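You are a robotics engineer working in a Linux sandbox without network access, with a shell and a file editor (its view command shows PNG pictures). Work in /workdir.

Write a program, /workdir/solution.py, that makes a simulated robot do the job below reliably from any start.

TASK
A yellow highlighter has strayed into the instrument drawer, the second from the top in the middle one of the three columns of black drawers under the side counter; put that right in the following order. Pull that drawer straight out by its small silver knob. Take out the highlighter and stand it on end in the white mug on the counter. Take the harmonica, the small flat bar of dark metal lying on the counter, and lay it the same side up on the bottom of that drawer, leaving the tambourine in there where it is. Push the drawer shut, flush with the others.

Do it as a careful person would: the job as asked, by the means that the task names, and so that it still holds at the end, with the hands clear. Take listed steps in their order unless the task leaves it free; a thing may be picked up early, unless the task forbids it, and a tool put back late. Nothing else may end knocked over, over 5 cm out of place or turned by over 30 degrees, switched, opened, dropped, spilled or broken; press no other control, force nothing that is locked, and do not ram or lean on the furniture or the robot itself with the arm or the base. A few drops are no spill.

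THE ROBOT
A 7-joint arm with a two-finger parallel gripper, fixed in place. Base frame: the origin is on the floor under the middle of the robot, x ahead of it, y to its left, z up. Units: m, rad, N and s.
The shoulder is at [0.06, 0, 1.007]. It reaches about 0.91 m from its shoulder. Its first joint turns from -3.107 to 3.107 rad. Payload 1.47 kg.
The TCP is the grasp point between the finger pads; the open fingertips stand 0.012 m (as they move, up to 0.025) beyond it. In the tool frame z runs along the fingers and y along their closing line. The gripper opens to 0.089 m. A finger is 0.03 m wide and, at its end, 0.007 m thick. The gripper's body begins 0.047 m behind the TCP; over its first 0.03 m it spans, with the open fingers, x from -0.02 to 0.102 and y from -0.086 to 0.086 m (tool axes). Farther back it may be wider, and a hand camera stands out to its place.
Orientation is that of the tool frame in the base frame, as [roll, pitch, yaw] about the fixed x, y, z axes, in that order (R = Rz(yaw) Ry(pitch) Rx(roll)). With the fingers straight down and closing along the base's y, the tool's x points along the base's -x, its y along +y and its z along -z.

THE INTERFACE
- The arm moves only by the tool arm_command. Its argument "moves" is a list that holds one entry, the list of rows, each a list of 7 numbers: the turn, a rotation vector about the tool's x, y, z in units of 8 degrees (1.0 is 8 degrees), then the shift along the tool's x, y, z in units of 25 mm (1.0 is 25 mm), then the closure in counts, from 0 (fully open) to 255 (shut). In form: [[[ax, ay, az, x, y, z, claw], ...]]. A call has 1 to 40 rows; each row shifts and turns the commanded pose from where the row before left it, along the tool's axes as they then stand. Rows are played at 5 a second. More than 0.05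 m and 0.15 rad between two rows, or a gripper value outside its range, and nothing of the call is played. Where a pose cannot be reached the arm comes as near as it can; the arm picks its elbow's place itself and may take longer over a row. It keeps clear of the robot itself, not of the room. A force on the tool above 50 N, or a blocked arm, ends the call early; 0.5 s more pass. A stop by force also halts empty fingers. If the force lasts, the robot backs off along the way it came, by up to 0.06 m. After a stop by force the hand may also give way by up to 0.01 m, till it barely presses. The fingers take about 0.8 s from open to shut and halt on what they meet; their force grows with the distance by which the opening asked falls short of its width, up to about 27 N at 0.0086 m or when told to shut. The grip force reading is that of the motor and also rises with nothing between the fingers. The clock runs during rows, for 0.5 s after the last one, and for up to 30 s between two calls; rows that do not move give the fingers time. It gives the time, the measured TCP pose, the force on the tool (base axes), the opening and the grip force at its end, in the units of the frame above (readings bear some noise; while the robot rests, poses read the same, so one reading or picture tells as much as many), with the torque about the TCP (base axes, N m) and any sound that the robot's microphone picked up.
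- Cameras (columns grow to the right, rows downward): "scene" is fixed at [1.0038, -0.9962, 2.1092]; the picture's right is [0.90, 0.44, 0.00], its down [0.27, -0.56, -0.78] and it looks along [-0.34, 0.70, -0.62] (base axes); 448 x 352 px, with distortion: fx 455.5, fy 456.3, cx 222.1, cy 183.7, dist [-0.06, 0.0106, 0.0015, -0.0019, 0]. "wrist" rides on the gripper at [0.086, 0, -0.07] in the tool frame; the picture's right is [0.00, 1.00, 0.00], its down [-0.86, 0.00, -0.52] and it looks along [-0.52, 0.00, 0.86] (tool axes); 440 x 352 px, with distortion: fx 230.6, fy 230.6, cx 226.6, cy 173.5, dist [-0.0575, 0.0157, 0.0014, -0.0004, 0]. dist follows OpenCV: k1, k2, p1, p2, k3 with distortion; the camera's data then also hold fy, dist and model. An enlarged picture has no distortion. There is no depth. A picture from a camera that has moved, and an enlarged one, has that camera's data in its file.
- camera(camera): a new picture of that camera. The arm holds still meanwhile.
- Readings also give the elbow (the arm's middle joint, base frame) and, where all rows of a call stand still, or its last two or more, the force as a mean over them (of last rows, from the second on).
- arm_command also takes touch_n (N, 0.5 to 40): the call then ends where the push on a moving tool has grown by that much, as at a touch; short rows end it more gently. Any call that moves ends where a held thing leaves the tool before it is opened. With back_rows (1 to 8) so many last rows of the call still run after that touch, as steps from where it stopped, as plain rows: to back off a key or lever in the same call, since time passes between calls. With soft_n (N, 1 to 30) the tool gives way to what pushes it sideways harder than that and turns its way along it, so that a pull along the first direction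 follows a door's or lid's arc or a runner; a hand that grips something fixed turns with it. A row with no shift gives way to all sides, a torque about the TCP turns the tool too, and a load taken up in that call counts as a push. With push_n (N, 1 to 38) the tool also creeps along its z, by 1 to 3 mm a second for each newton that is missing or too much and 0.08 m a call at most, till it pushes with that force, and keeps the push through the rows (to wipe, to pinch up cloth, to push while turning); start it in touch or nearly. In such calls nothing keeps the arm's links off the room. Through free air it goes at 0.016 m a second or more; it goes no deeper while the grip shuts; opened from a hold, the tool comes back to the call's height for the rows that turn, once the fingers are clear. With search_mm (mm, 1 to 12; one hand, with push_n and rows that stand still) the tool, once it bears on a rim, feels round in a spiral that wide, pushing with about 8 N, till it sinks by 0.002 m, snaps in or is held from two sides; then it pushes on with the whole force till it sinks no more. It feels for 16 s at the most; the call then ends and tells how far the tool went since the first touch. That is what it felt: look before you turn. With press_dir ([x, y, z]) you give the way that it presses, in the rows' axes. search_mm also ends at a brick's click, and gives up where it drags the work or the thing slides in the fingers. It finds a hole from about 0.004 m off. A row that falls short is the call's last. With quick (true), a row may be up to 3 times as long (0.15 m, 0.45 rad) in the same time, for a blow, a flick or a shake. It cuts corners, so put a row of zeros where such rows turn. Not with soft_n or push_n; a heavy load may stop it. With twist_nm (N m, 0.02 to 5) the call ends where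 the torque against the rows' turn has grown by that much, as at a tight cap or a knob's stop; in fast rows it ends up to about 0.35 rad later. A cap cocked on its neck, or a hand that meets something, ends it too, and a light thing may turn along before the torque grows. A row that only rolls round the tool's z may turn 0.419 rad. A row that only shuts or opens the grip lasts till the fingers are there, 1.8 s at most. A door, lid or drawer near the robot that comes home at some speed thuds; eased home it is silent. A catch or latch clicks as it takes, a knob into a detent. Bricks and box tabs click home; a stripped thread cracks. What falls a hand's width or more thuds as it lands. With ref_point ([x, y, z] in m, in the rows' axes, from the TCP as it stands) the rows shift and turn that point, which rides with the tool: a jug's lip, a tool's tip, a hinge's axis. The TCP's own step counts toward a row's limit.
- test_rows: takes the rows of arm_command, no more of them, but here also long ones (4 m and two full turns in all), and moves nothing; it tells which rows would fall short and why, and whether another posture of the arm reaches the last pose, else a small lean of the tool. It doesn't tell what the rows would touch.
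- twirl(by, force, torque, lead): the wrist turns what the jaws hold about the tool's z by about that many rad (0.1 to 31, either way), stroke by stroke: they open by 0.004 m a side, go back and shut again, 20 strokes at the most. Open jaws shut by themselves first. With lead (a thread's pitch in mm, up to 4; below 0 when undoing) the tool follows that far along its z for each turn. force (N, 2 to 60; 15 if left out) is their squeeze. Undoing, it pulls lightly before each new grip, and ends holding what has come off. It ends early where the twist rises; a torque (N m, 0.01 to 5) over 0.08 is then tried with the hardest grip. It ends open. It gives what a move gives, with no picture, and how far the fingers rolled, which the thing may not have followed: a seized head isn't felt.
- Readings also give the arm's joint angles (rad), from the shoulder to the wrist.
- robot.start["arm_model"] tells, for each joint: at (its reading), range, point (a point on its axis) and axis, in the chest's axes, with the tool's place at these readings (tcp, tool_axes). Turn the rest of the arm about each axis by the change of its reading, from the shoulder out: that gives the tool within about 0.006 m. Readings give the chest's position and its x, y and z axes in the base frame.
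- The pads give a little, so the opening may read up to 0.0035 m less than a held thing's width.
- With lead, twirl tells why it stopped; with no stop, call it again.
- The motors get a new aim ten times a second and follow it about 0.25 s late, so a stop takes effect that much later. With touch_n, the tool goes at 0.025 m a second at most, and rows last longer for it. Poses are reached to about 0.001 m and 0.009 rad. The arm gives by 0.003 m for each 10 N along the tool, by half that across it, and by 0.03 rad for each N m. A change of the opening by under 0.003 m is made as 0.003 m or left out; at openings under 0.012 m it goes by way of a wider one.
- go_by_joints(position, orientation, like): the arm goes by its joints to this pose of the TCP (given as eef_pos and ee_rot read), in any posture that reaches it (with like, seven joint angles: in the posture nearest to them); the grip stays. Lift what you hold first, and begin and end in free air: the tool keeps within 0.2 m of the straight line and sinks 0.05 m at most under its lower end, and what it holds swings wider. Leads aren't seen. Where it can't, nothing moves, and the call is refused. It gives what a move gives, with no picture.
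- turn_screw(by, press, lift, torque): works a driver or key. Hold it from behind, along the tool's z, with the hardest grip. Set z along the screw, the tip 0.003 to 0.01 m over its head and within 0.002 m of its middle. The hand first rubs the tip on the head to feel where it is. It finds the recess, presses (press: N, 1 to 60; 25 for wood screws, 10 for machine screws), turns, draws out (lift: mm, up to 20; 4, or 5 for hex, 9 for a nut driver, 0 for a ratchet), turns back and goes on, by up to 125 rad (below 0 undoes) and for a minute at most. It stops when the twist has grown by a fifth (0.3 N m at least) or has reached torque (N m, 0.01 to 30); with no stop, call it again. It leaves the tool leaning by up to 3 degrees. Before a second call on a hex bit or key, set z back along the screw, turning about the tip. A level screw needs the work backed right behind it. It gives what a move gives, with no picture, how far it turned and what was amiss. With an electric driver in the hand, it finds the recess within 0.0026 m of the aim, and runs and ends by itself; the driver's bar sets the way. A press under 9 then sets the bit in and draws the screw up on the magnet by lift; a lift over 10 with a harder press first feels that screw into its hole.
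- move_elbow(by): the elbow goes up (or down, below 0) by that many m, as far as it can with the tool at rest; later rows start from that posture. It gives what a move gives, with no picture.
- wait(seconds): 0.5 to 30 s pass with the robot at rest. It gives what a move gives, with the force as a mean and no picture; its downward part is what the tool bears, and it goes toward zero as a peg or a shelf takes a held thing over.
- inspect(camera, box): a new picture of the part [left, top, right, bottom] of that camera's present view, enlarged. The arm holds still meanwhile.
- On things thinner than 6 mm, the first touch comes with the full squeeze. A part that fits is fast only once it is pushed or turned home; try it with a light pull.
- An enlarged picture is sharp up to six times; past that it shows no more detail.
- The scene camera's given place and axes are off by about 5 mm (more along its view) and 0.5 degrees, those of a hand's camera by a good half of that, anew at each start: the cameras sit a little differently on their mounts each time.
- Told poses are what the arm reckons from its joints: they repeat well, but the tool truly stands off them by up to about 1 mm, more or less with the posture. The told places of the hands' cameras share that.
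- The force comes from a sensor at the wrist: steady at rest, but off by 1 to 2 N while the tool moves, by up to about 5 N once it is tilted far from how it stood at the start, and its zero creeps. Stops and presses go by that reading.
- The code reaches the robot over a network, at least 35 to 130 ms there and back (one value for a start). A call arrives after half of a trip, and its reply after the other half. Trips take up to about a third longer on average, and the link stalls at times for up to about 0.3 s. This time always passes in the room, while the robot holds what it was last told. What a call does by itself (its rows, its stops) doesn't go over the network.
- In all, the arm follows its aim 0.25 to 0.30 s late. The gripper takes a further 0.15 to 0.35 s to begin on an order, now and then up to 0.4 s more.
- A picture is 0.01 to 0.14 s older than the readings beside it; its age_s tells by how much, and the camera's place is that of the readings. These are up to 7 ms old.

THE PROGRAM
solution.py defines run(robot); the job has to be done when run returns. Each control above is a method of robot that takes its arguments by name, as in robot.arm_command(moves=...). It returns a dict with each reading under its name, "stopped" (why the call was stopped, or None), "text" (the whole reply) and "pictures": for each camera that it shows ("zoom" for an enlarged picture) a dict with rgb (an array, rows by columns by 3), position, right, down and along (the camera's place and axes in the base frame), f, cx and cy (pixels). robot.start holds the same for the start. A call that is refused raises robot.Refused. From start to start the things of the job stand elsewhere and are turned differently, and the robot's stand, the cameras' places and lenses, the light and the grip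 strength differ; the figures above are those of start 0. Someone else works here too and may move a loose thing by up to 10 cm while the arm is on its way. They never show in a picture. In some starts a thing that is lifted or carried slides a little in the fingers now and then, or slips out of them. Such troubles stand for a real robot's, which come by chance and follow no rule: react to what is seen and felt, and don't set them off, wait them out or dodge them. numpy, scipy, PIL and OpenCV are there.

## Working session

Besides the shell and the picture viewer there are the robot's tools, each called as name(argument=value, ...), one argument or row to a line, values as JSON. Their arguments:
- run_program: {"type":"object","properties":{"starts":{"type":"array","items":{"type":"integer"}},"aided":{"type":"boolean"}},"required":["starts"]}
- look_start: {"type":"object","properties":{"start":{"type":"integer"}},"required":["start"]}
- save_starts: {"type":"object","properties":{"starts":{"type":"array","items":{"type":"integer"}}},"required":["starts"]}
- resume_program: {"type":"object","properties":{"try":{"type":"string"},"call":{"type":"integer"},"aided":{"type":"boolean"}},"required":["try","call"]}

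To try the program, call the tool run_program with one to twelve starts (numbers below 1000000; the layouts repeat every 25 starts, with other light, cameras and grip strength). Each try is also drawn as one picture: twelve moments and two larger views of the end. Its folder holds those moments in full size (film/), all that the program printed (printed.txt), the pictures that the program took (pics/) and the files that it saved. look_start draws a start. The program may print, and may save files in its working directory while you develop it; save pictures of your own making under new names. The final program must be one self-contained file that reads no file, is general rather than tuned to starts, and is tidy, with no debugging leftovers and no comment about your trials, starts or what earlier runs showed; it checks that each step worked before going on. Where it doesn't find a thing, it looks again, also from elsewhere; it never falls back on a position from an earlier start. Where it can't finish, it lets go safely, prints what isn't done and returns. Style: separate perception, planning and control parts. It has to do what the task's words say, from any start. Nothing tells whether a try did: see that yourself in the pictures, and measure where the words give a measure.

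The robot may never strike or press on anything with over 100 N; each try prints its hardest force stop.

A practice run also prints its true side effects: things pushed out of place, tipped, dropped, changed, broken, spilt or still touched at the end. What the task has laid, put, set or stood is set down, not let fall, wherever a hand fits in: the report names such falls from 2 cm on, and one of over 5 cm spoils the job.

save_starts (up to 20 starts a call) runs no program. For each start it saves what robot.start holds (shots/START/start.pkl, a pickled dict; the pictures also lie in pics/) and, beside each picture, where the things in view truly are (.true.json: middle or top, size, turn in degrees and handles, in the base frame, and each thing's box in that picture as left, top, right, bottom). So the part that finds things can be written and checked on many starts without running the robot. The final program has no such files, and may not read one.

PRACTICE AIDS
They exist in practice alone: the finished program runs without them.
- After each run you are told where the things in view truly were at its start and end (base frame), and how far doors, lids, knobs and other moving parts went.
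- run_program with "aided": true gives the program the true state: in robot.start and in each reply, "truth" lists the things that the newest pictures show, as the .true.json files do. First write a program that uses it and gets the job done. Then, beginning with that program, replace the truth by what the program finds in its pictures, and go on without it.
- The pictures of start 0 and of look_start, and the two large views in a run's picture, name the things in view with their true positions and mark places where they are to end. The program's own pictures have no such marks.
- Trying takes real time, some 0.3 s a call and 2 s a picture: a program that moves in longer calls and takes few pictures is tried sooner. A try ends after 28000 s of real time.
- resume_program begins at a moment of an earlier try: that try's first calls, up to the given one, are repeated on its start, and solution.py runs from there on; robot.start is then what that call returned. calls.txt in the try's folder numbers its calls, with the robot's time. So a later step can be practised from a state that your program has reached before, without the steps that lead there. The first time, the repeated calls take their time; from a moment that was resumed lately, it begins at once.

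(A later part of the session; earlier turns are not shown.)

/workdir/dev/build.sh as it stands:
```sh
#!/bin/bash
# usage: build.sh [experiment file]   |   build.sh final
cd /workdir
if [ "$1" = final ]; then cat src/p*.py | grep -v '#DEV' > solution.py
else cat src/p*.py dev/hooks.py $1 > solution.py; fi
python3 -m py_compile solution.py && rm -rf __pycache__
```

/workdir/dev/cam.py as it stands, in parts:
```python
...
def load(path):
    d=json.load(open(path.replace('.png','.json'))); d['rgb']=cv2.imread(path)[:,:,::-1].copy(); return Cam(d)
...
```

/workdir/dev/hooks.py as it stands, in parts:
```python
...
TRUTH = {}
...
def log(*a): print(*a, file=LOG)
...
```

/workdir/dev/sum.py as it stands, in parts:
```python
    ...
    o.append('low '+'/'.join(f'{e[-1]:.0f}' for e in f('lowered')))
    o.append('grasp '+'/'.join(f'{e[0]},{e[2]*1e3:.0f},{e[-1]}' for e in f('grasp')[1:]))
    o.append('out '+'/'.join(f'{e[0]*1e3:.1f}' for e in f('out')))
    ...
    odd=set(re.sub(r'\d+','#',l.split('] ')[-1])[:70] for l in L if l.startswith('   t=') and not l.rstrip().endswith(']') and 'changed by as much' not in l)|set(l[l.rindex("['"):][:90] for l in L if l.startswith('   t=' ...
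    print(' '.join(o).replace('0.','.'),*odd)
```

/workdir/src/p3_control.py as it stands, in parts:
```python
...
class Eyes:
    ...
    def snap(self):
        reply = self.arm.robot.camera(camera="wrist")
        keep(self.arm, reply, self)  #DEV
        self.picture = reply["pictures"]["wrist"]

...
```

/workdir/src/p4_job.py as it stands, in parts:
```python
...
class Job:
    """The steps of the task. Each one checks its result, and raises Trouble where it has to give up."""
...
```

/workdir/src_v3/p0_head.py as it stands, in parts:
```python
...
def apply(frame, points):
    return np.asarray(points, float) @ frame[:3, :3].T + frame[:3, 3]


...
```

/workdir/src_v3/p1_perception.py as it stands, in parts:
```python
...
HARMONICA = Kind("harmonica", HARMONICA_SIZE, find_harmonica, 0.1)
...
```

View /workdir/runs/016_start7/film.png

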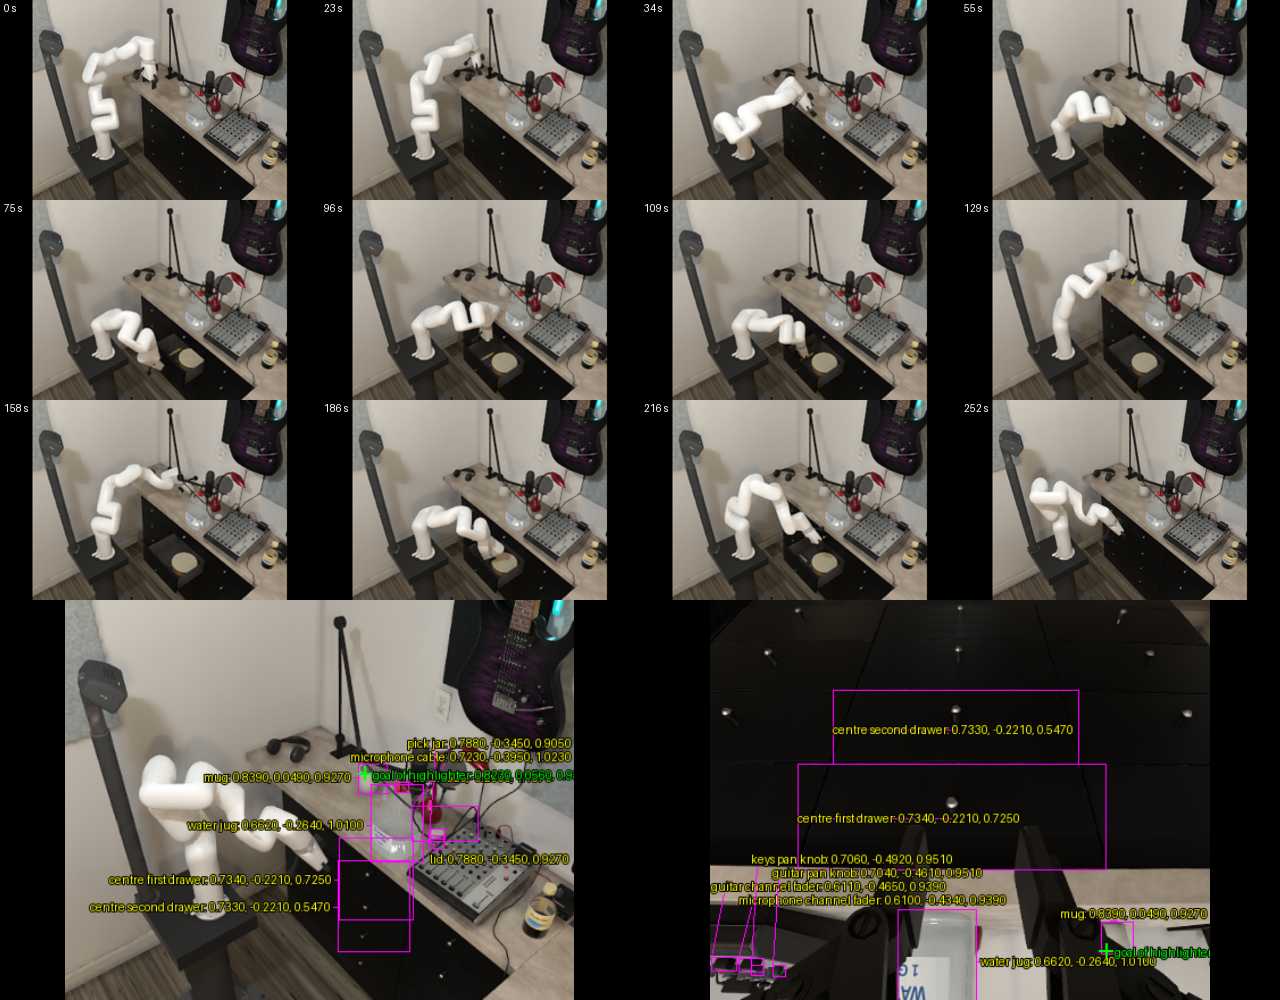

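```bash
cd /workdir; grep -n -B8 -A14 'left the tool' runs/016_start9/log.txt | cut -c1-260; echo; grep -n -B3 -A2 'thud' runs/016_start[25]/log.txt | cut -c1-260; echo; grep -n -B8 -A8 'lowered' runs/016_start7/log.txt | tail -18 | cut -c1-220
```

```text
113-   t=136.1 p [-0.0625  0.4533  1.2082] z [ 0.88  0.16 -0.44] F [-1.3  4.2  1.1] w 0.0601 0.2 q [ 0.63 -0.5   0.54  2.33 -0.09  0.16 -0.69]  
114-   t=140.5 p [0.1791 0.1888 0.9835] z [ 0.34 -0.18 -0.92] F [-0.8  1.1 -0.1] w 0.0601 0.1 q [-1.85 -0.8   2.3   1.21  0.49  0.98  0.22]  
115-grasp 0.35 0.032 [-0.0276 -0.      0.0098] 0.39
116-  shot 14 bar_is_there
117-bar there (array([-3.04,  2.48,  0.  ]), 179) 0.24
118-ERR harmonica [ 0.2 -0.1  0.5] -1.2
119-   t=141.8 p [0.1773 0.1897 0.9844] z [ 0.34 -0.18 -0.92] F [-0.6  1.2  0.3] w 0.0601 0.1 q [-1.84 -0.8   2.29  1.22  0.49  0.98  0.24]  
120-   t=145.6 p [0.2    0.1776 0.9113] z [ 0.34 -0.18 -0.92] F [-0.4  1.1  0.2] w 0.0605 0.0 q [-1.93 -0.93  2.37  1.18  0.54  0.88  0.22]  
121:   t=147.1 p [0.2    0.1773 0.9104] z [ 0.34 -0.18 -0.92] F [-0.4  1.3  0.1] w 0.0281 27.9 q [-1.92 -0.93  2.37  1.18  0.54  0.87  0.22] stopped in row 1: the held thing left the tool; the commanded pose is now the measured one 
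122-   t=149.1 p [0.177  0.1897 0.9847] z [ 0.34 -0.18 -0.92] F [-0.3  1.3 -0.9] w 0.0281 28.1 q [-1.83 -0.8   2.28  1.22  0.5   0.98  0.24]  
123-go 12 reach lay_down
124- route (4, np.float64(0.77)) cpu 20.3
125-   t=154.5 p [0.166  0.3321 1.2476] z [ 0.88 -0.22 -0.41] F [-2.2  3.8  0.6] w 0.0281 27.6 q [-1.19 -0.49  1.91  1.52  0.02  0.35  0.05]  
126-   t=157.4 p [-0.0476  0.2764  1.1377] z [ 0.85  0.22 -0.49] F [-1.   3.8  0. ] w 0.0281 27.4 q [ 0.78 -0.48  0.16  2.46  1.02  0.16 -0.68]  
127-   t=161.8 p [-0.1858  0.0963  0.777 ] z [ 0.14  0.16 -0.98] F [-0.2  0.5 -0.7] w 0.0281 27.9 q [ 0.44  0.09 -0.06  2.59  0.51  0.45 -0.79]  
128-   t=163.7 p [-0.0871  0.089   0.6848] z [ 0.39 -0.   -0.92] F [-0.3  1.3 -0.4] w 0.0281 27.7 q [-0.16  0.79  0.79  2.3   1.12 -0.4  -1.6 ]  
129-   t=170.4 p [-0.0906  0.0899  0.5416] z [ 0.39 -0.   -0.92] F [-0.3  1.1 -0.5] w 0.0281 27.6 q [-0.17  1.32  0.7   2.09  0.68 -0.62 -1.5 ] stopped in row 29: the force on the tool changed by as much as was asked; the commanded pose now lies on the row's l
130-   t=171.4 p [-0.0881  0.0894  0.5421] z [ 0.39  0.   -0.92] F [-0.4  1.4 -0.5] w 0.0281 28.1 q [-0.17  1.32  0.7   2.09  0.68 -0.62 -1.5 ]  
131-   t=172.6 p [-0.0879  0.0898  0.5416] z [ 0.39  0.   -0.92] F [-0.5  1.6  0. ] w 0.0281 27.4 q [-0.17  1.32  0.7   2.09  0.68 -0.61 -1.5 ] stopped in row 3: the force on the tool changed by as much as was asked; the commanded pose now lies on the row's li
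132-   t=173.7 p [-0.0879  0.0897  0.5416] z [ 0.39  0.   -0.92] F [-0.7  1.4  0.7] w 0.0281 27.7 q [-0.17  1.32  0.7   2.09  0.69 -0.61 -1.5 ] stopped in row 3: the force on the tool changed by as much as was asked; the commanded pose now lies on the row's li
133-lowered [ 0.4067 -0.283   7.3494]
134-   t=175.3 p [-0.0871  0.0901  0.5373] z [ 0.39  0.   -0.92] F [0.5 1.2 5.3] w 0.0281 28.4 q [-0.15  1.32  0.69  2.07  0.69 -0.61 -1.5 ]  
135-   t=177.2 p [-0.087   0.0903  0.5373] z [ 0.39  0.   -0.92] F [-0.1  1.6  0.1] w 0.0441 0.1 q [-0.15  1.32  0.69  2.07  0.69 -0.61 -1.49]  

runs/016_start2/log.txt-158-   t=216.9 p [-0.143  -0.0009  0.5843] z [ 0.64  0.01 -0.77] F [-2.6 -1.4  0.8] w 0.0156 27.8 q [-0.27  0.96  0.42  2.18  2.71  0.46 -0.44]  
runs/016_start2/log.txt-159-   t=220.2 p [-0.0816 -0.0008  0.5841] z [ 0.65  0.   -0.76] F [-2.8 -1.8  0. ] w 0.0156 28.0 q [-0.15  1.02  0.42  1.99  2.78  0.36 -0.42]  
runs/016_start2/log.txt-160-   t=223.5 p [-0.0167 -0.0004  0.5842] z [ 0.65  0.01 -0.76] F [-3.  -1.1  0. ] w 0.0156 28.2 q [-0.04  1.1   0.42  1.75  2.83  0.24 -0.4 ]  
runs/016_start2/log.txt:161:   t=226.6 p [-0.011  -0.0004  0.5842] z [ 0.65  0.01 -0.76] F [-0.6 -2.   0. ] w 0.0156 28.1 q [-0.    1.1   0.4   1.73  2.8   0.23 -0.34] stopped in row 12: the force on the tool changed by as much as was asked; the commanded pose
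runs/016_start2/log.txt-162-   t=228.5 p [-0.011  -0.0004  0.5842] z [ 0.65  0.01 -0.76] F [-0.3 -1.1  0.2] w 0.0156 27.4 q [ 0.    1.1   0.4   1.73  2.8   0.24 -0.34] stopped in row 6: the force on the tool changed by as much as was asked; the commanded pose 
runs/016_start2/log.txt-163-out 0.0002118342258370931 True
--
runs/016_start5/log.txt-152-   t=190.9 p [-0.1442  0.0023  0.5827] z [ 0.75  0.   -0.66] F [-2.7  0.8  1. ] w 0.0159 27.6 q [ 0.34  0.93 -0.22  2.23  2.46  0.96  0.18]  
runs/016_start5/log.txt-153-   t=194.2 p [-0.0824  0.0025  0.5824] z [ 0.75  0.   -0.66] F [-3.   1.7  0.1] w 0.0159 28.3 q [ 0.38  0.97 -0.17  2.06  2.49  0.83  0.25]  
runs/016_start5/log.txt-154-   t=197.5 p [-0.0177  0.0027  0.5823] z [ 0.75  0.   -0.66] F [-2.5  0.9 -1.3] w 0.0159 27.9 q [ 0.42  1.04 -0.13  1.86  2.49  0.7   0.33]  
runs/016_start5/log.txt:155:   t=201.3 p [-0.0117  0.0028  0.5821] z [ 0.75  0.01 -0.66] F [-0.3  0.1  0.1] w 0.0159 27.2 q [ 0.43  1.05 -0.13  1.84  2.49  0.69  0.34] stopped in row 16: the force on the tool changed by as much as was asked; the commanded pose
runs/016_start5/log.txt-156-   t=203.0 p [-0.0117  0.0028  0.5821] z [ 0.75  0.01 -0.66] F [-0.6  0.4  0.1] w 0.0159 28.1 q [ 0.43  1.05 -0.13  1.84  2.48  0.68  0.34] stopped in row 5: the force on the tool changed by as much as was asked; the commanded pose 
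runs/016_start5/log.txt-157-out -0.0002130337106086011 True

--
137-go 42 reach lay_down
138- route (4, np.float64(0.64)) cpu 21.7
139-   t=171.3 p [-0.0474  0.1675  0.9907] z [ 0.7  -0.14 -0.7 ] F [ 0.1 -0.1 -1.4] w 0.028 27.9 q [-0.75 -0.38  0.8   2.61  0.92  0.05 -0.9 ]  
140-   t=174.6 p [-0.1164  0.1369  0.9554] z [ 0.19  0.25 -0.95] F [ 0.1 -0.5 -0.7] w 0.028 27.6 q [-0.78 -0.24  0.43  2.35  0.5   0.98 -1.31]  
141-   t=176.6 p [-0.115   0.1109  0.7975] z [ 0.12  0.57 -0.81] F [-0.2 -0.2 -0.5] w 0.028 27.5 q [-0.88  0.32  0.38  2.25  0.63  0.89 -1.85]  
142-   t=179.4 p [-0.1104  0.0755  0.685 ] z [-0.    0.56 -0.83] F [-0.1 -0.1 -0.7] w 0.028 27.6 q [-0.89  0.72  0.37  2.04  0.36  0.79 -2.44]  
143-   t=186.2 p [-0.1099  0.0777  0.5441] z [-0.    0.57 -0.82] F [ 0.4 -0.1  0.5] w 0.028 27.3 q [-0.85  1.13  0.32  1.83  0.31  0.61 -2.5 ] stopped in row 29: the force on the tool changed by as much as was asked; the
144-   t=187.3 p [-0.1101  0.0768  0.5443] z [-0.    0.56 -0.83] F [ 0.4 -0.2  0.3] w 0.028 27.2 q [-0.85  1.13  0.32  1.83  0.31  0.61 -2.51] stopped in row 2: the force on the tool changed by as much as was asked; the 
145:lowered [-0.1437  0.628   9.5863]
146-   t=189.2 p [-0.1094  0.0761  0.5414] z [-0.    0.57 -0.82] F [ 0.  -0.4  0.4] w 0.028 27.5 q [-0.85  1.14  0.32  1.81  0.3   0.62 -2.51] stopped in row 7: the force on the tool changed by as much as was asked; the 
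147-   t=190.7 p [-0.1099  0.0765  0.5414] z [ 0.    0.57 -0.82] F [-0.1 -0.5  0.5] w 0.028 27.5 q [-0.86  1.14  0.33  1.82  0.31  0.62 -2.51] stopped in row 5: the force on the tool changed by as much as was asked; the 
148-   t=191.9 p [-0.1102  0.0768  0.5414] z [ 0.    0.56 -0.83] F [ 0.3 -0.3 -0.1] w 0.044 0.0 q [-0.85  1.13  0.32  1.83  0.31  0.6  -2.51]  
149-   t=193.7 p [-0.1097  0.0764  0.6847] z [ 0.    0.56 -0.83] F [ 0.  -0.3 -0.1] w 0.044 0.1 q [-0.92  0.73  0.4   2.04  0.33  0.78 -2.42]  
150-go 12 reach views_of
151- route (2, 0.45) cpu 24.2
152-   t=201.1 p [-0.1777 -0.0407  0.9391] z [ 0.64 -0.72 -0.26] F [ 0.1  0.1 -1.3] w 0.044 0.1 q [-0.52 -0.35 -0.01  2.84 -2.66  0.7  -0.91]  
153-   t=204.3 p [-0.1604  0.0491  0.7313] z [ 0.17 -0.01 -0.98] F [ 0.1 -0.4 -0.6] w 0.044 0.0 q [-0.06  0.58 -0.62  2.16 -2.22 -0.52 -1.39]  
```

```bash
cd /workdir; cat > dev/x5.py <<'E'
_lower = Job.lower
def lower(self, target):
    arm = self.arm
    if 'B' in TRUTH and arm.load.kind is HARMONICA:
        self.scout.eyes.snap(); t = TRUTH['harmonica']; F = arm.tool @ arm.load.held
        log('HELDH', ((apply(arm.base, t['centre']) - F[:3, 3]) * 1000).round(1), t['tilt'])
    return _lower(self, target)
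Job.lower = lower
E
sed -i "s/    o.append('grasp '/    o.append('HH '+'\/'.join(l[6:].replace(' ','_') for l in L if l.startswith('HELDH'))+' T%d'%sum(l.startswith('TRUTH') for l in L))\n    o.append('grasp '/; s/.replace('0.','.'),\*odd)/,*odd)/" dev/sum.py; dev/build.sh dev/x5.py
```

```text
(no output)
```

run_program(
  starts=[11,12,13,14,25,26,27,28,29,30,31,32],
  aided=true,
)

```text
start 11: the program ran to its end; ended at 253 s after 107 calls; force stops 0; side effects: none; picture: runs/017_start11/film.png
truly, at the start (base frame, m): centre second drawer middle [0.683, -0.321, 0.547], slid to 0.0 (shut 0.0, open 0.26); mug middle [0.602, 0.053, 0.927], turned -176.0 degrees; harmonica middle [0.726, 0.066, 0.89], turned 116.0 degrees
truly, at the end (base frame, m): centre second drawer middle [0.683, -0.321, 0.547], slid to 0.0 (shut 0.0, open 0.26); highlighter middle [0.622, 0.052, 0.955], turned 7.0 degrees; mug middle [0.602, 0.053, 0.927], turned -176.0 degrees; harmonica middle [0.669, -0.252, 0.514], turned 0.0 degrees; water jug middle [0.612, -0.364, 1.01], turned -90.0 degrees; microphone channel fader middle [0.56, -0.534, 0.939], slid to -0.0 (shut 0.0, open 0.056); guitar channel fader middle [0.561, -0.565, 0.939], slid to -0.0 (shut 0.0, open 0.056); keys channel fader middle [0.562, -0.596, 0.939], slid to -0.0 (shut 0.0, open 0.056); lid middle [0.612, -0.366, 1.137], turned -90.0 degrees; computer channel fader middle [0.564, -0.627, 0.939], slid to -0.0 (shut 0.0, open 0.056); microphone pan knob middle [0.653, -0.53, 0.951], turned to 135.0 degrees (shut 0.0, open 270.0); centre first drawer middle [0.684, -0.321, 0.725], slid to 0.0 (shut 0.0, open 0.26); microphone cable middle [0.673, -0.495, 1.023]
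truly, parts that move: centre second drawer slides from 0 (shut) to 260 (open) mm: 0 at the start, 0 to 260 on the way, 0 at the end; corner first drawer slides from 0 (shut) to 260 (open) mm: 0 at the start, 0 to 0 on the way, 0 at the end; microphone channel fader slides from 0 (shut) to 56 (open) mm: -0 at the start, -0 to -0 on the way, -0 at the end; guitar channel fader slides from 0 (shut) to 56 (open) mm: -0 at the start, -0 to -0 on the way, -0 at the end; keys channel fader slides from 0 (shut) to 56 (open) mm: -0 at the start, -0 to -0 on the way, -0 at the end; computer channel fader slides from 0 (shut) to 56 (open) mm: -0 at the start, -0 to -0 on the way, -0 at the end; aux channel fader slides from 0 (shut) to 56 (open) mm: -0 at the start, -0 to -0 on the way, -0 at the end; microphone pan knob turns from 0 (shut) to 270 (open) degrees: 135 at the start, 135 to 135 on the way, 135 at the end
Trying again: the harmonica slipped from the fingers.
Done: the highlighter stands in the mug, and the harmonica lies in the shut drawer.

start 12: the program ran to its end; ended at 246 s after 101 calls; force stops 0; side effects: none; picture: runs/017_start12/film.png
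truly, at the start (base frame, m): centre second drawer middle [0.71, 0.327, 0.547], slid to 0.0 (shut 0.0, open 0.26); mug middle [0.472, 0.656, 0.927], turned 155.0 degrees; harmonica middle [0.57, 0.375, 0.89], turned 124.0 degrees; lid middle [0.692, 0.245, 1.137], turned -45.0 degrees
truly, at the end (base frame, m): centre second drawer middle [0.71, 0.327, 0.547], slid to 0.0 (shut 0.0, open 0.26); highlighter middle [0.49, 0.646, 0.955], turned 59.0 degrees; mug middle [0.472, 0.656, 0.927], turned 155.0 degrees; harmonica middle [0.649, 0.386, 0.514], turned -45.0 degrees; water jug middle [0.69, 0.246, 1.01], turned -45.0 degrees; microphone channel fader middle [0.774, 0.089, 0.939], slid to -0.0 (shut 0.0, open 0.056); guitar channel fader middle [0.797, 0.068, 0.939], slid to -0.0 (shut 0.0, open 0.056); keys channel fader middle [0.819, 0.047, 0.939], slid to -0.0 (shut 0.0, open 0.056); lid middle [0.692, 0.245, 1.137], turned -45.0 degrees; computer channel fader middle [0.842, 0.026, 0.939], slid to -0.0 (shut 0.0, open 0.056); microphone pan knob middle [0.837, 0.158, 0.951], turned to 135.0 degrees (shut 0.0, open 270.0); centre first drawer middle [0.711, 0.328, 0.725], slid to 0.0 (shut 0.0, open 0.26)
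truly, parts that move: centre second drawer slides from 0 (shut) to 260 (open) mm: 0 at the start, 0 to 260 on the way, 0 at the end; microphone channel fader slides from 0 (shut) to 56 (open) mm: -0 at the start, -0 to -0 on the way, -0 at the end; guitar channel fader slides from 0 (shut) to 56 (open) mm: -0 at the start, -0 to -0 on the way, -0 at the end; keys channel fader slides from 0 (shut) to 56 (open) mm: -0 at the start, -0 to -0 on the way, -0 at the end; computer channel fader slides from 0 (shut) to 56 (open) mm: -0 at the start, -0 to -0 on the way, -0 at the end; microphone pan knob turns from 0 (shut) to 270 (open) degrees: 135 at the start, 135 to 135 on the way, 135 at the end; centre first drawer slides from 0 (shut) to 260 (open) mm: 0 at the start, 0 to 0 on the way, 0 at the end; aux channel fader slides from 0 (shut) to 56 (open) mm: -0 at the start, -0 to -0 on the way, -0 at the end
Done: the highlighter stands in the mug, and the harmonica lies in the shut drawer.

start 13: the program ran to its end; ended at 232 s after 100 calls; force stops 0; side effects: none; picture: runs/017_start13/film.png
truly, at the start (base frame, m): centre second drawer middle [0.675, 0.292, 0.547], slid to 0.0 (shut 0.0, open 0.26); mug middle [0.417, 0.466, 0.927], turned 58.0 degrees; harmonica middle [0.566, 0.504, 0.89], turned -169.0 degrees; lid middle [0.656, 0.209, 1.137], turned -45.0 degrees
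truly, at the end (base frame, m): centre second drawer middle [0.675, 0.292, 0.547], slid to 0.0 (shut 0.0, open 0.26); highlighter middle [0.41, 0.451, 0.955], turned 51.0 degrees; mug middle [0.417, 0.466, 0.927], turned 58.0 degrees; harmonica middle [0.614, 0.376, 0.514], turned -45.0 degrees; water jug middle [0.655, 0.211, 1.01], turned -45.0 degrees; microphone channel fader middle [0.738, 0.053, 0.939], slid to -0.0 (shut 0.0, open 0.056); guitar channel fader middle [0.761, 0.032, 0.939], slid to -0.0 (shut 0.0, open 0.056); keys channel fader middle [0.784, 0.012, 0.939], slid to -0.0 (shut 0.0, open 0.056); lid middle [0.656, 0.209, 1.137], turned -45.0 degrees; computer channel fader middle [0.807, -0.009, 0.939], slid to -0.0 (shut 0.0, open 0.056); microphone pan knob middle [0.801, 0.122, 0.951], turned to 135.0 degrees (shut 0.0, open 270.0); centre first drawer middle [0.675, 0.292, 0.725], slid to 0.0 (shut 0.0, open 0.26); microphone cable middle [0.79, 0.161, 1.023]
truly, parts that move: centre second drawer slides from 0 (shut) to 260 (open) mm: 0 at the start, 0 to 260 on the way, 0 at the end; centre first drawer slides from 0 (shut) to 260 (open) mm: 0 at the start, 0 to 0 on the way, 0 at the end; microphone channel fader slides from 0 (shut) to 56 (open) mm: -0 at the start, -0 to -0 on the way, -0 at the end; corner first drawer slides from 0 (shut) to 260 (open) mm: 0 at the start, 0 to 0 on the way, 0 at the end; guitar channel fader slides from 0 (shut) to 56 (open) mm: -0 at the start, -0 to -0 on the way, -0 at the end; keys channel fader slides from 0 (shut) to 56 (open) mm: -0 at the start, -0 to -0 on the way, -0 at the end; computer channel fader slides from 0 (shut) to 56 (open) mm: -0 at the start, -0 to -0 on the way, -0 at the end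; microphone pan knob turns from 0 (shut) to 270 (open) degrees: 135 at the start, 135 to 135 on the way, 135 at the end
Done: the highlighter stands in the mug, and the harmonica lies in the shut drawer.

start 14: the program ran to its end; ended at 255 s after 104 calls; force stops 0; side effects: none; picture: runs/017_start14/film.png
truly, at the start (base frame, m): centre second drawer middle [0.471, 0.533, 0.547], slid to 0.0 (shut 0.0, open 0.26); mug middle [0.095, 0.579, 0.927], turned -179.0 degrees; harmonica middle [0.291, 0.601, 0.89], turned -155.0 degrees; lid middle [0.516, 0.462, 1.137], turned 0.0 degrees
truly, at the end (base frame, m): centre second drawer middle [0.471, 0.533, 0.547], slid to 0.0 (shut 0.0, open 0.26); highlighter middle [0.113, 0.581, 0.955], turned 96.0 degrees; mug middle [0.095, 0.579, 0.927], turned -179.0 degrees; harmonica middle [0.384, 0.523, 0.514], turned 0.0 degrees; water jug middle [0.514, 0.462, 1.01], turned 0.0 degrees; microphone channel fader middle [0.684, 0.41, 0.939], slid to -0.0 (shut 0.0, open 0.056); guitar channel fader middle [0.715, 0.411, 0.939], slid to -0.0 (shut 0.0, open 0.056); keys channel fader middle [0.746, 0.413, 0.939], slid to -0.0 (shut 0.0, open 0.056); lid middle [0.516, 0.462, 1.137], turned 0.0 degrees; computer channel fader middle [0.777, 0.414, 0.939], slid to -0.0 (shut 0.0, open 0.056); centre first drawer middle [0.471, 0.534, 0.725], slid to 0.0 (shut 0.0, open 0.26); microphone cable middle [0.645, 0.523, 1.023]
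truly, parts that move: centre second drawer slides from 0 (shut) to 260 (open) mm: 0 at the start, 0 to 260 on the way, 0 at the end; microphone channel fader slides from 0 (shut) to 56 (open) mm: -0 at the start, -0 to -0 on the way, -0 at the end; guitar channel fader slides from 0 (shut) to 56 (open) mm: -0 at the start, -0 to -0 on the way, -0 at the end; keys channel fader slides from 0 (shut) to 56 (open) mm: -0 at the start, -0 to -0 on the way, -0 at the end; computer channel fader slides from 0 (shut) to 56 (open) mm: -0 at the start, -0 to -0 on the way, -0 at the end; microphone pan knob turns from 0 (shut) to 270 (open) degrees: 135 at the start, 135 to 135 on the way, 135 at the end; centre first drawer slides from 0 (shut) to 260 (open) mm: 0 at the start, 0 to 0 on the way, 0 at the end; desk lamp button slides from 0 (shut) to 2 (open) mm: -0 at the start, -0 to -0 on the way, -0 at the end
Trying again: the harmonica slipped from the fingers.
Done: the highlighter stands in the mug, and the harmonica lies in the shut drawer.

start 25: the program ran to its end; ended at 232 s after 98 calls; force stops 0; side effects: none; picture: runs/017_start25/film.png
truly, at the start (base frame, m): centre second drawer middle [0.745, 0.363, 0.547], slid to 0.0 (shut 0.0, open 0.26); mug middle [0.407, 0.583, 0.927], turned 164.0 degrees; harmonica middle [0.586, 0.458, 0.89], turned 135.0 degrees; lid middle [0.727, 0.28, 1.137], turned -45.0 degrees
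truly, at the end (base frame, m): centre second drawer middle [0.745, 0.363, 0.547], slid to -0.0 (shut 0.0, open 0.26); highlighter middle [0.429, 0.582, 0.955], turned 58.0 degrees; mug middle [0.407, 0.583, 0.927], turned 164.0 degrees; harmonica middle [0.662, 0.432, 0.514], turned -45.0 degrees; water jug middle [0.725, 0.282, 1.01], turned -45.0 degrees; microphone channel fader middle [0.809, 0.124, 0.939], slid to -0.0 (shut 0.0, open 0.056); guitar channel fader middle [0.832, 0.103, 0.939], slid to -0.0 (shut 0.0, open 0.056); keys channel fader middle [0.855, 0.083, 0.939], slid to -0.0 (shut 0.0, open 0.056); lid middle [0.727, 0.28, 1.137], turned -45.0 degrees; computer channel fader middle [0.878, 0.062, 0.939], slid to -0.0 (shut 0.0, open 0.056); microphone pan knob middle [0.872, 0.193, 0.951], turned to 135.0 degrees (shut 0.0, open 270.0); centre first drawer middle [0.746, 0.363, 0.725], slid to 0.0 (shut 0.0, open 0.26); microphone cable middle [0.861, 0.232, 1.023]
truly, parts that move: centre second drawer slides from 0 (shut) to 260 (open) mm: 0 at the start, 0 to 260 on the way, -0 at the end; microphone channel fader slides from 0 (shut) to 56 (open) mm: -0 at the start, -0 to -0 on the way, -0 at the end; guitar channel fader slides from 0 (shut) to 56 (open) mm: -0 at the start, -0 to -0 on the way, -0 at the end; keys channel fader slides from 0 (shut) to 56 (open) mm: -0 at the start, -0 to -0 on the way, -0 at the end; centre first drawer slides from 0 (shut) to 260 (open) mm: 0 at the start, 0 to 0 on the way, 0 at the end; microphone pan knob turns from 0 (shut) to 270 (open) degrees: 135 at the start, 135 to 135 on the way, 135 at the end; computer channel fader slides from 0 (shut) to 56 (open) mm: -0 at the start, -0 to -0 on the way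, -0 at the end; guitar pan knob turns from 0 (shut) to 270 (open) degrees: 135 at the start, 135 to 135 on the way, 135 at the end
Done: the highlighter stands in the mug, and the harmonica lies in the shut drawer.

start 26: the program ran to its end; ended at 227 s after 94 calls; force stops 0; side effects: none; picture: runs/017_start26/film.png
truly, at the start (base frame, m): centre second drawer middle [0.745, 0.292, 0.547], slid to 0.0 (shut 0.0, open 0.26); mug middle [0.551, 0.54, 0.927], turned 157.0 degrees; harmonica middle [0.558, 0.313, 0.89], turned 53.0 degrees; lid middle [0.727, 0.21, 1.137], turned -45.0 degrees
truly, at the end (base frame, m): centre second drawer middle [0.745, 0.292, 0.547], slid to -0.0 (shut 0.0, open 0.26); highlighter middle [0.572, 0.531, 0.955], turned 36.0 degrees; mug middle [0.551, 0.54, 0.927], turned 157.0 degrees; harmonica middle [0.676, 0.363, 0.514], turned 135.0 degrees; water jug middle [0.725, 0.211, 1.01], turned -45.0 degrees; microphone channel fader middle [0.809, 0.054, 0.939], slid to -0.0 (shut 0.0, open 0.056); guitar channel fader middle [0.832, 0.033, 0.939], slid to -0.0 (shut 0.0, open 0.056); keys channel fader middle [0.855, 0.012, 0.939], slid to -0.0 (shut 0.0, open 0.056); lid middle [0.727, 0.21, 1.137], turned -45.0 degrees; computer channel fader middle [0.878, -0.009, 0.939], slid to -0.0 (shut 0.0, open 0.056); microphone pan knob middle [0.872, 0.122, 0.951], turned to 135.0 degrees (shut 0.0, open 270.0); centre first drawer middle [0.746, 0.292, 0.725], slid to 0.0 (shut 0.0, open 0.26); microphone cable middle [0.861, 0.162, 1.023]
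truly, parts that move: centre second drawer slides from 0 (shut) to 260 (open) mm: 0 at the start, 0 to 260 on the way, -0 at the end; microphone channel fader slides from 0 (shut) to 56 (open) mm: -0 at the start, -0 to -0 on the way, -0 at the end; guitar channel fader slides from 0 (shut) to 56 (open) mm: -0 at the start, -0 to -0 on the way, -0 at the end; keys channel fader slides from 0 (shut) to 56 (open) mm: -0 at the start, -0 to -0 on the way, -0 at the end; computer channel fader slides from 0 (shut) to 56 (open) mm: -0 at the start, -0 to -0 on the way, -0 at the end; microphone pan knob turns from 0 (shut) to 270 (open) degrees: 135 at the start, 135 to 135 on the way, 135 at the end; guitar pan knob turns from 0 (shut) to 270 (open) degrees: 135 at the start, 135 to 135 on the way, 135 at the end; aux channel fader slides from 0 (shut) to 56 (open) mm: -0 at the start, -0 to -0 on the way, -0 at the end
Done: the highlighter stands in the mug, and the harmonica lies in the shut drawer.

start 27: the program ran to its end; ended at 233 s after 92 calls; force stops 0; side effects: none; picture: runs/017_start27/film.png
truly, at the start (base frame, m): centre second drawer middle [0.674, 0.363, 0.547], slid to 0.0 (shut 0.0, open 0.26); mug middle [0.381, 0.599, 0.927], turned -168.0 degrees; harmonica middle [0.563, 0.492, 0.89], turned 17.0 degrees; lid middle [0.656, 0.28, 1.137], turned -45.0 degrees
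truly, at the end (base frame, m): centre second drawer middle [0.674, 0.363, 0.547], slid to 0.0 (shut 0.0, open 0.26); highlighter middle [0.401, 0.607, 0.955], turned 79.0 degrees; mug middle [0.381, 0.599, 0.927], turned -168.0 degrees; harmonica middle [0.604, 0.421, 0.514], turned 135.0 degrees; water jug middle [0.655, 0.282, 1.01], turned -45.0 degrees; microphone channel fader middle [0.738, 0.124, 0.939], slid to -0.0 (shut 0.0, open 0.056); guitar channel fader middle [0.761, 0.103, 0.939], slid to -0.0 (shut 0.0, open 0.056); keys channel fader middle [0.784, 0.083, 0.939], slid to -0.0 (shut 0.0, open 0.056); lid middle [0.656, 0.28, 1.137], turned -45.0 degrees; computer channel fader middle [0.807, 0.062, 0.939], slid to -0.0 (shut 0.0, open 0.056); centre first drawer middle [0.675, 0.363, 0.725], slid to 0.0 (shut 0.0, open 0.26); microphone pan knob middle [0.801, 0.193, 0.951], turned to 135.0 degrees (shut 0.0, open 270.0); microphone cable middle [0.79, 0.232, 1.023]
truly, parts that move: centre second drawer slides from 0 (shut) to 260 (open) mm: 0 at the start, 0 to 260 on the way, 0 at the end; microphone channel fader slides from 0 (shut) to 56 (open) mm: -0 at the start, -0 to -0 on the way, -0 at the end; guitar channel fader slides from 0 (shut) to 56 (open) mm: -0 at the start, -0 to -0 on the way, -0 at the end; microphone pan knob turns from 0 (shut) to 270 (open) degrees: 135 at the start, 135 to 135 on the way, 135 at the end; keys channel fader slides from 0 (shut) to 56 (open) mm: -0 at the start, -0 to -0 on the way, -0 at the end; microphone send knob turns from 0 (shut) to 270 (open) degrees: 135 at the start, 135 to 135 on the way, 135 at the end; centre first drawer slides from 0 (shut) to 260 (open) mm: 0 at the start, 0 to 0 on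 the way, 0 at the end; guitar pan knob turns from 0 (shut) to 270 (open) degrees: 135 at the start, 135 to 135 on the way, 135 at the end
Done: the highlighter stands in the mug, and the harmonica lies in the shut drawer.

start 28: the program ran to its end; ended at 252 s after 104 calls; force stops 0; side effects: none; picture: runs/017_start28/film.png
truly, at the start (base frame, m): centre second drawer middle [0.71, 0.327, 0.547], slid to 0.0 (shut 0.0, open 0.26); mug middle [0.609, 0.556, 0.927], turned 44.0 degrees; harmonica middle [0.481, 0.565, 0.89], turned 5.0 degrees; lid middle [0.691, 0.245, 1.137], turned -45.0 degrees; water jug middle [0.69, 0.246, 1.01], turned -45.0 degrees
truly, at the end (base frame, m): centre second drawer middle [0.71, 0.327, 0.547], slid to -0.0 (shut 0.0, open 0.26); highlighter middle [0.597, 0.545, 0.955], turned 71.0 degrees; mug middle [0.609, 0.556, 0.927], turned 43.0 degrees; harmonica middle [0.683, 0.426, 0.514], turned 45.0 degrees; water jug middle [0.69, 0.246, 1.01], turned -45.0 degrees; microphone channel fader middle [0.774, 0.089, 0.939], slid to -0.0 (shut 0.0, open 0.056); guitar channel fader middle [0.797, 0.068, 0.939], slid to -0.0 (shut 0.0, open 0.056); keys channel fader middle [0.819, 0.047, 0.939], slid to -0.0 (shut 0.0, open 0.056); lid middle [0.691, 0.245, 1.137], turned -45.0 degrees; computer channel fader middle [0.842, 0.026, 0.939], slid to -0.0 (shut 0.0, open 0.056); centre first drawer middle [0.71, 0.328, 0.725], slid to 0.0 (shut 0.0, open 0.26); microphone cable middle [0.825, 0.197, 1.023]; guitar pan knob middle [0.859, 0.137, 0.951], turned to 135.0 degrees (shut 0.0, open 270.0)
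truly, parts that move: centre second drawer slides from 0 (shut) to 260 (open) mm: 0 at the start, 0 to 260 on the way, -0 at the end; microphone channel fader slides from 0 (shut) to 56 (open) mm: -0 at the start, -0 to -0 on the way, -0 at the end; microphone pan knob turns from 0 (shut) to 270 (open) degrees: 135 at the start, 135 to 135 on the way, 135 at the end; guitar channel fader slides from 0 (shut) to 56 (open) mm: -0 at the start, -0 to -0 on the way, -0 at the end; microphone send knob turns from 0 (shut) to 270 (open) degrees: 135 at the start, 135 to 135 on the way, 135 at the end; microphone bass knob turns from 0 (shut) to 270 (open) degrees: 135 at the start, 135 to 135 on the way, 135 at the end; guitar pan knob turns from 0 (shut) to 270 (open) degrees: 135 at the start, 135 to 135 on the way, 135 at the end; keys channel fader slides from 0 (shut) to 56 (open) mm: -0 at the start, -0 to -0 on the way, -0 at the end
Done: the highlighter stands in the mug, and the harmonica lies in the shut drawer.

start 29: the program ran to its end; ended at 236 s after 102 calls; force stops 0; side effects: none; picture: runs/017_start29/film.png
truly, at the start (base frame, m): centre second drawer middle [0.674, 0.292, 0.547], slid to 0.0 (shut 0.0, open 0.26); mug middle [0.398, 0.521, 0.927], turned -96.0 degrees; harmonica middle [0.53, 0.395, 0.89], turned -103.0 degrees
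truly, at the end (base frame, m): centre second drawer middle [0.674, 0.292, 0.547], slid to -0.0 (shut 0.0, open 0.26); highlighter middle [0.405, 0.544, 0.955], turned 36.0 degrees; mug middle [0.398, 0.521, 0.927], turned -96.0 degrees; harmonica middle [0.598, 0.362, 0.514], turned -45.0 degrees; water jug middle [0.655, 0.211, 1.01], turned -45.0 degrees; microphone channel fader middle [0.738, 0.054, 0.939], slid to -0.0 (shut 0.0, open 0.056); guitar channel fader middle [0.761, 0.033, 0.939], slid to -0.0 (shut 0.0, open 0.056); keys channel fader middle [0.784, 0.012, 0.939], slid to -0.0 (shut 0.0, open 0.056); lid middle [0.656, 0.21, 1.137], turned -45.0 degrees; computer channel fader middle [0.807, -0.009, 0.939], slid to -0.0 (shut 0.0, open 0.056); centre first drawer middle [0.675, 0.292, 0.725], slid to 0.0 (shut 0.0, open 0.26); microphone cable middle [0.79, 0.162, 1.023]; guitar pan knob middle [0.824, 0.102, 0.951], turned to 135.0 degrees (shut 0.0, open 270.0); aux channel fader middle [0.83, -0.03, 0.939], slid to -0.0 (shut 0.0, open 0.056)
truly, parts that move: centre second drawer slides from 0 (shut) to 260 (open) mm: 0 at the start, 0 to 260 on the way, -0 at the end; guitar channel fader slides from 0 (shut) to 56 (open) mm: -0 at the start, -0 to -0 on the way, -0 at the end; keys channel fader slides from 0 (shut) to 56 (open) mm: -0 at the start, -0 to -0 on the way, -0 at the end; microphone channel fader slides from 0 (shut) to 56 (open) mm: -0 at the start, -0 to -0 on the way, -0 at the end; computer channel fader slides from 0 (shut) to 56 (open) mm: -0 at the start, -0 to -0 on the way, -0 at the end; aux channel fader slides from 0 (shut) to 56 (open) mm: -0 at the start, -0 to -0 on the way, -0 at the end; effects channel fader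 slides from 0 (shut) to 56 (open) mm: -0 at the start, -0 to -0 on the way, -0 at the end; main fader slides from 0 (shut) to 56 (open) mm: -0 at the start, -0 to -0 on the way, -0 at the end
Done: the highlighter stands in the mug, and the harmonica lies in the shut drawer.

start 30: the program ran to its end; ended at 220 s after 95 calls; force stops 0; side effects: none; picture: runs/017_start30/film.png
truly, at the start (base frame, m): centre second drawer middle [0.71, 0.327, 0.547], slid to 0.0 (shut 0.0, open 0.26); mug middle [0.595, 0.469, 0.927], turned 158.0 degrees; harmonica middle [0.421, 0.439, 0.89], turned 176.0 degrees; lid middle [0.691, 0.245, 1.137], turned -45.0 degrees
truly, at the end (base frame, m): centre second drawer middle [0.71, 0.327, 0.547], slid to 0.0 (shut 0.0, open 0.26); highlighter middle [0.615, 0.463, 0.955], turned 59.0 degrees; mug middle [0.595, 0.469, 0.927], turned 158.0 degrees; harmonica middle [0.651, 0.373, 0.514], turned 45.0 degrees; water jug middle [0.69, 0.246, 1.01], turned -45.0 degrees; microphone channel fader middle [0.774, 0.089, 0.939], slid to -0.0 (shut 0.0, open 0.056); guitar channel fader middle [0.797, 0.068, 0.939], slid to -0.0 (shut 0.0, open 0.056); keys channel fader middle [0.819, 0.047, 0.939], slid to -0.0 (shut 0.0, open 0.056); lid middle [0.691, 0.245, 1.137], turned -45.0 degrees; computer channel fader middle [0.842, 0.026, 0.939], slid to -0.0 (shut 0.0, open 0.056); microphone pan knob middle [0.837, 0.158, 0.951], turned to 135.0 degrees (shut 0.0, open 270.0); centre first drawer middle [0.71, 0.328, 0.725], slid to 0.0 (shut 0.0, open 0.26); microphone cable middle [0.825, 0.197, 1.023]
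truly, parts that move: centre second drawer slides from 0 (shut) to 260 (open) mm: 0 at the start, 0 to 260 on the way, 0 at the end; microphone channel fader slides from 0 (shut) to 56 (open) mm: -0 at the start, -0 to -0 on the way, -0 at the end; guitar channel fader slides from 0 (shut) to 56 (open) mm: -0 at the start, -0 to -0 on the way, -0 at the end; keys channel fader slides from 0 (shut) to 56 (open) mm: -0 at the start, -0 to -0 on the way, -0 at the end; centre first drawer slides from 0 (shut) to 260 (open) mm: 0 at the start, 0 to 0 on the way, 0 at the end; microphone pan knob turns from 0 (shut) to 270 (open) degrees: 135 at the start, 135 to 135 on the way, 135 at the end; computer channel fader slides from 0 (shut) to 56 (open) mm: -0 at the start, -0 to -0 on the way, -0 at the end; guitar pan knob turns from 0 (shut) to 270 (open) degrees: 135 at the start, 135 to 135 on the way, 135 at the end
Done: the highlighter stands in the mug, and the harmonica lies in the shut drawer.

start 31: the program ran to its end; ended at 215 s after 90 calls; force stops 0; side effects: none; picture: runs/017_start31/film.png
truly, at the start (base frame, m): centre second drawer middle [0.71, 0.327, 0.547], slid to 0.0 (shut 0.0, open 0.26); mug middle [0.584, 0.468, 0.927], turned 178.0 degrees; harmonica middle [0.522, 0.642, 0.89], turned 15.0 degrees; lid middle [0.691, 0.245, 1.137], turned -45.0 degrees
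truly, at the end (base frame, m): centre second drawer middle [0.71, 0.327, 0.547], slid to 0.0 (shut 0.0, open 0.26); highlighter middle [0.606, 0.469, 0.955], turned 60.0 degrees; mug middle [0.584, 0.468, 0.927], turned 178.0 degrees; harmonica middle [0.654, 0.391, 0.514], turned 136.0 degrees; water jug middle [0.69, 0.246, 1.01], turned -45.0 degrees; microphone channel fader middle [0.774, 0.089, 0.939], slid to -0.0 (shut 0.0, open 0.056); guitar channel fader middle [0.797, 0.068, 0.939], slid to -0.0 (shut 0.0, open 0.056); keys channel fader middle [0.819, 0.047, 0.939], slid to -0.0 (shut 0.0, open 0.056); lid middle [0.691, 0.245, 1.137], turned -45.0 degrees; computer channel fader middle [0.842, 0.026, 0.939], slid to -0.0 (shut 0.0, open 0.056); centre first drawer middle [0.71, 0.328, 0.725], slid to 0.0 (shut 0.0, open 0.26); microphone cable middle [0.825, 0.197, 1.023]; aux channel fader middle [0.865, 0.005, 0.939], slid to -0.0 (shut 0.0, open 0.056)
truly, parts that move: centre second drawer slides from 0 (shut) to 260 (open) mm: 0 at the start, 0 to 260 on the way, 0 at the end; microphone channel fader slides from 0 (shut) to 56 (open) mm: -0 at the start, -0 to -0 on the way, -0 at the end; guitar channel fader slides from 0 (shut) to 56 (open) mm: -0 at the start, -0 to -0 on the way, -0 at the end; keys channel fader slides from 0 (shut) to 56 (open) mm: -0 at the start, -0 to -0 on the way, -0 at the end; computer channel fader slides from 0 (shut) to 56 (open) mm: -0 at the start, -0 to -0 on the way, -0 at the end; centre first drawer slides from 0 (shut) to 260 (open) mm: 0 at the start, 0 to 0 on the way, 0 at the end; desk lamp button slides from 0 (shut) to 2 (open) mm: -0 at the start, -0 to -0 on the way, -0 at the end; corner first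 drawer slides from 0 (shut) to 260 (open) mm: 0 at the start, 0 to 0 on the way, 0 at the end
Done: the highlighter stands in the mug, and the harmonica lies in the shut drawer.

start 32: the program ran to its end; ended at 260 s after 99 calls; force stops 0; side effects: none; picture: runs/017_start32/film.png
truly, at the start (base frame, m): centre second drawer middle [0.733, -0.221, 0.547], slid to 0.0 (shut 0.0, open 0.26); mug middle [0.839, 0.049, 0.927], turned -24.0 degrees; harmonica middle [0.835, -0.074, 0.89], turned -170.0 degrees; lid middle [0.662, -0.266, 1.137], turned -90.0 degrees; water jug middle [0.662, -0.264, 1.01], turned -90.0 degrees
truly, at the end (base frame, m): centre second drawer middle [0.733, -0.221, 0.547], slid to -0.0 (shut 0.0, open 0.26); highlighter middle [0.827, 0.054, 0.955], turned 12.0 degrees; mug middle [0.839, 0.049, 0.927], turned -24.0 degrees; harmonica middle [0.723, -0.133, 0.514], turned -90.0 degrees; water jug middle [0.662, -0.264, 1.01], turned -90.0 degrees; microphone channel fader middle [0.61, -0.434, 0.939], slid to -0.0 (shut 0.0, open 0.056); guitar channel fader middle [0.611, -0.465, 0.939], slid to -0.0 (shut 0.0, open 0.056); lid middle [0.662, -0.266, 1.137], turned -90.0 degrees; keys channel fader middle [0.612, -0.496, 0.939], slid to -0.0 (shut 0.0, open 0.056); centre first drawer middle [0.734, -0.221, 0.725], slid to 0.0 (shut 0.0, open 0.26); microphone pan knob middle [0.703, -0.43, 0.951], turned to 135.0 degrees (shut 0.0, open 270.0); computer channel fader middle [0.614, -0.527, 0.939], slid to -0.0 (shut 0.0, open 0.056); microphone cable middle [0.723, -0.395, 1.023]; guitar pan knob middle [0.704, -0.461, 0.951], turned to 135.0 degrees (shut 0.0, open 270.0); microphone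 send knob middle [0.733, -0.429, 0.957], turned to 135.0 degrees (shut 0.0, open 270.0); aux channel fader middle [0.615, -0.558, 0.939], slid to -0.0 (shut 0.0, open 0.056)
truly, parts that move: centre second drawer slides from 0 (shut) to 260 (open) mm: 0 at the start, 0 to 260 on the way, -0 at the end; microphone channel fader slides from 0 (shut) to 56 (open) mm: -0 at the start, -0 to -0 on the way, -0 at the end; guitar channel fader slides from 0 (shut) to 56 (open) mm: -0 at the start, -0 to -0 on the way, -0 at the end; keys channel fader slides from 0 (shut) to 56 (open) mm: -0 at the start, -0 to -0 on the way, -0 at the end; computer channel fader slides from 0 (shut) to 56 (open) mm: -0 at the start, -0 to -0 on the way, -0 at the end; aux channel fader slides from 0 (shut) to 56 (open) mm: -0 at the start, -0 to -0 on the way, -0 at the end; microphone pan knob turns from 0 (shut) to 270 (open) degrees: 135 at the start, 135 to 135 on the way, 135 at the end; guitar pan knob turns from 0 (shut) to 270 (open) degrees: 135 at the start, 135 to 135 on the way, 135 at the end
Done: the highlighter stands in the mug, and the harmonica lies in the shut drawer.
```

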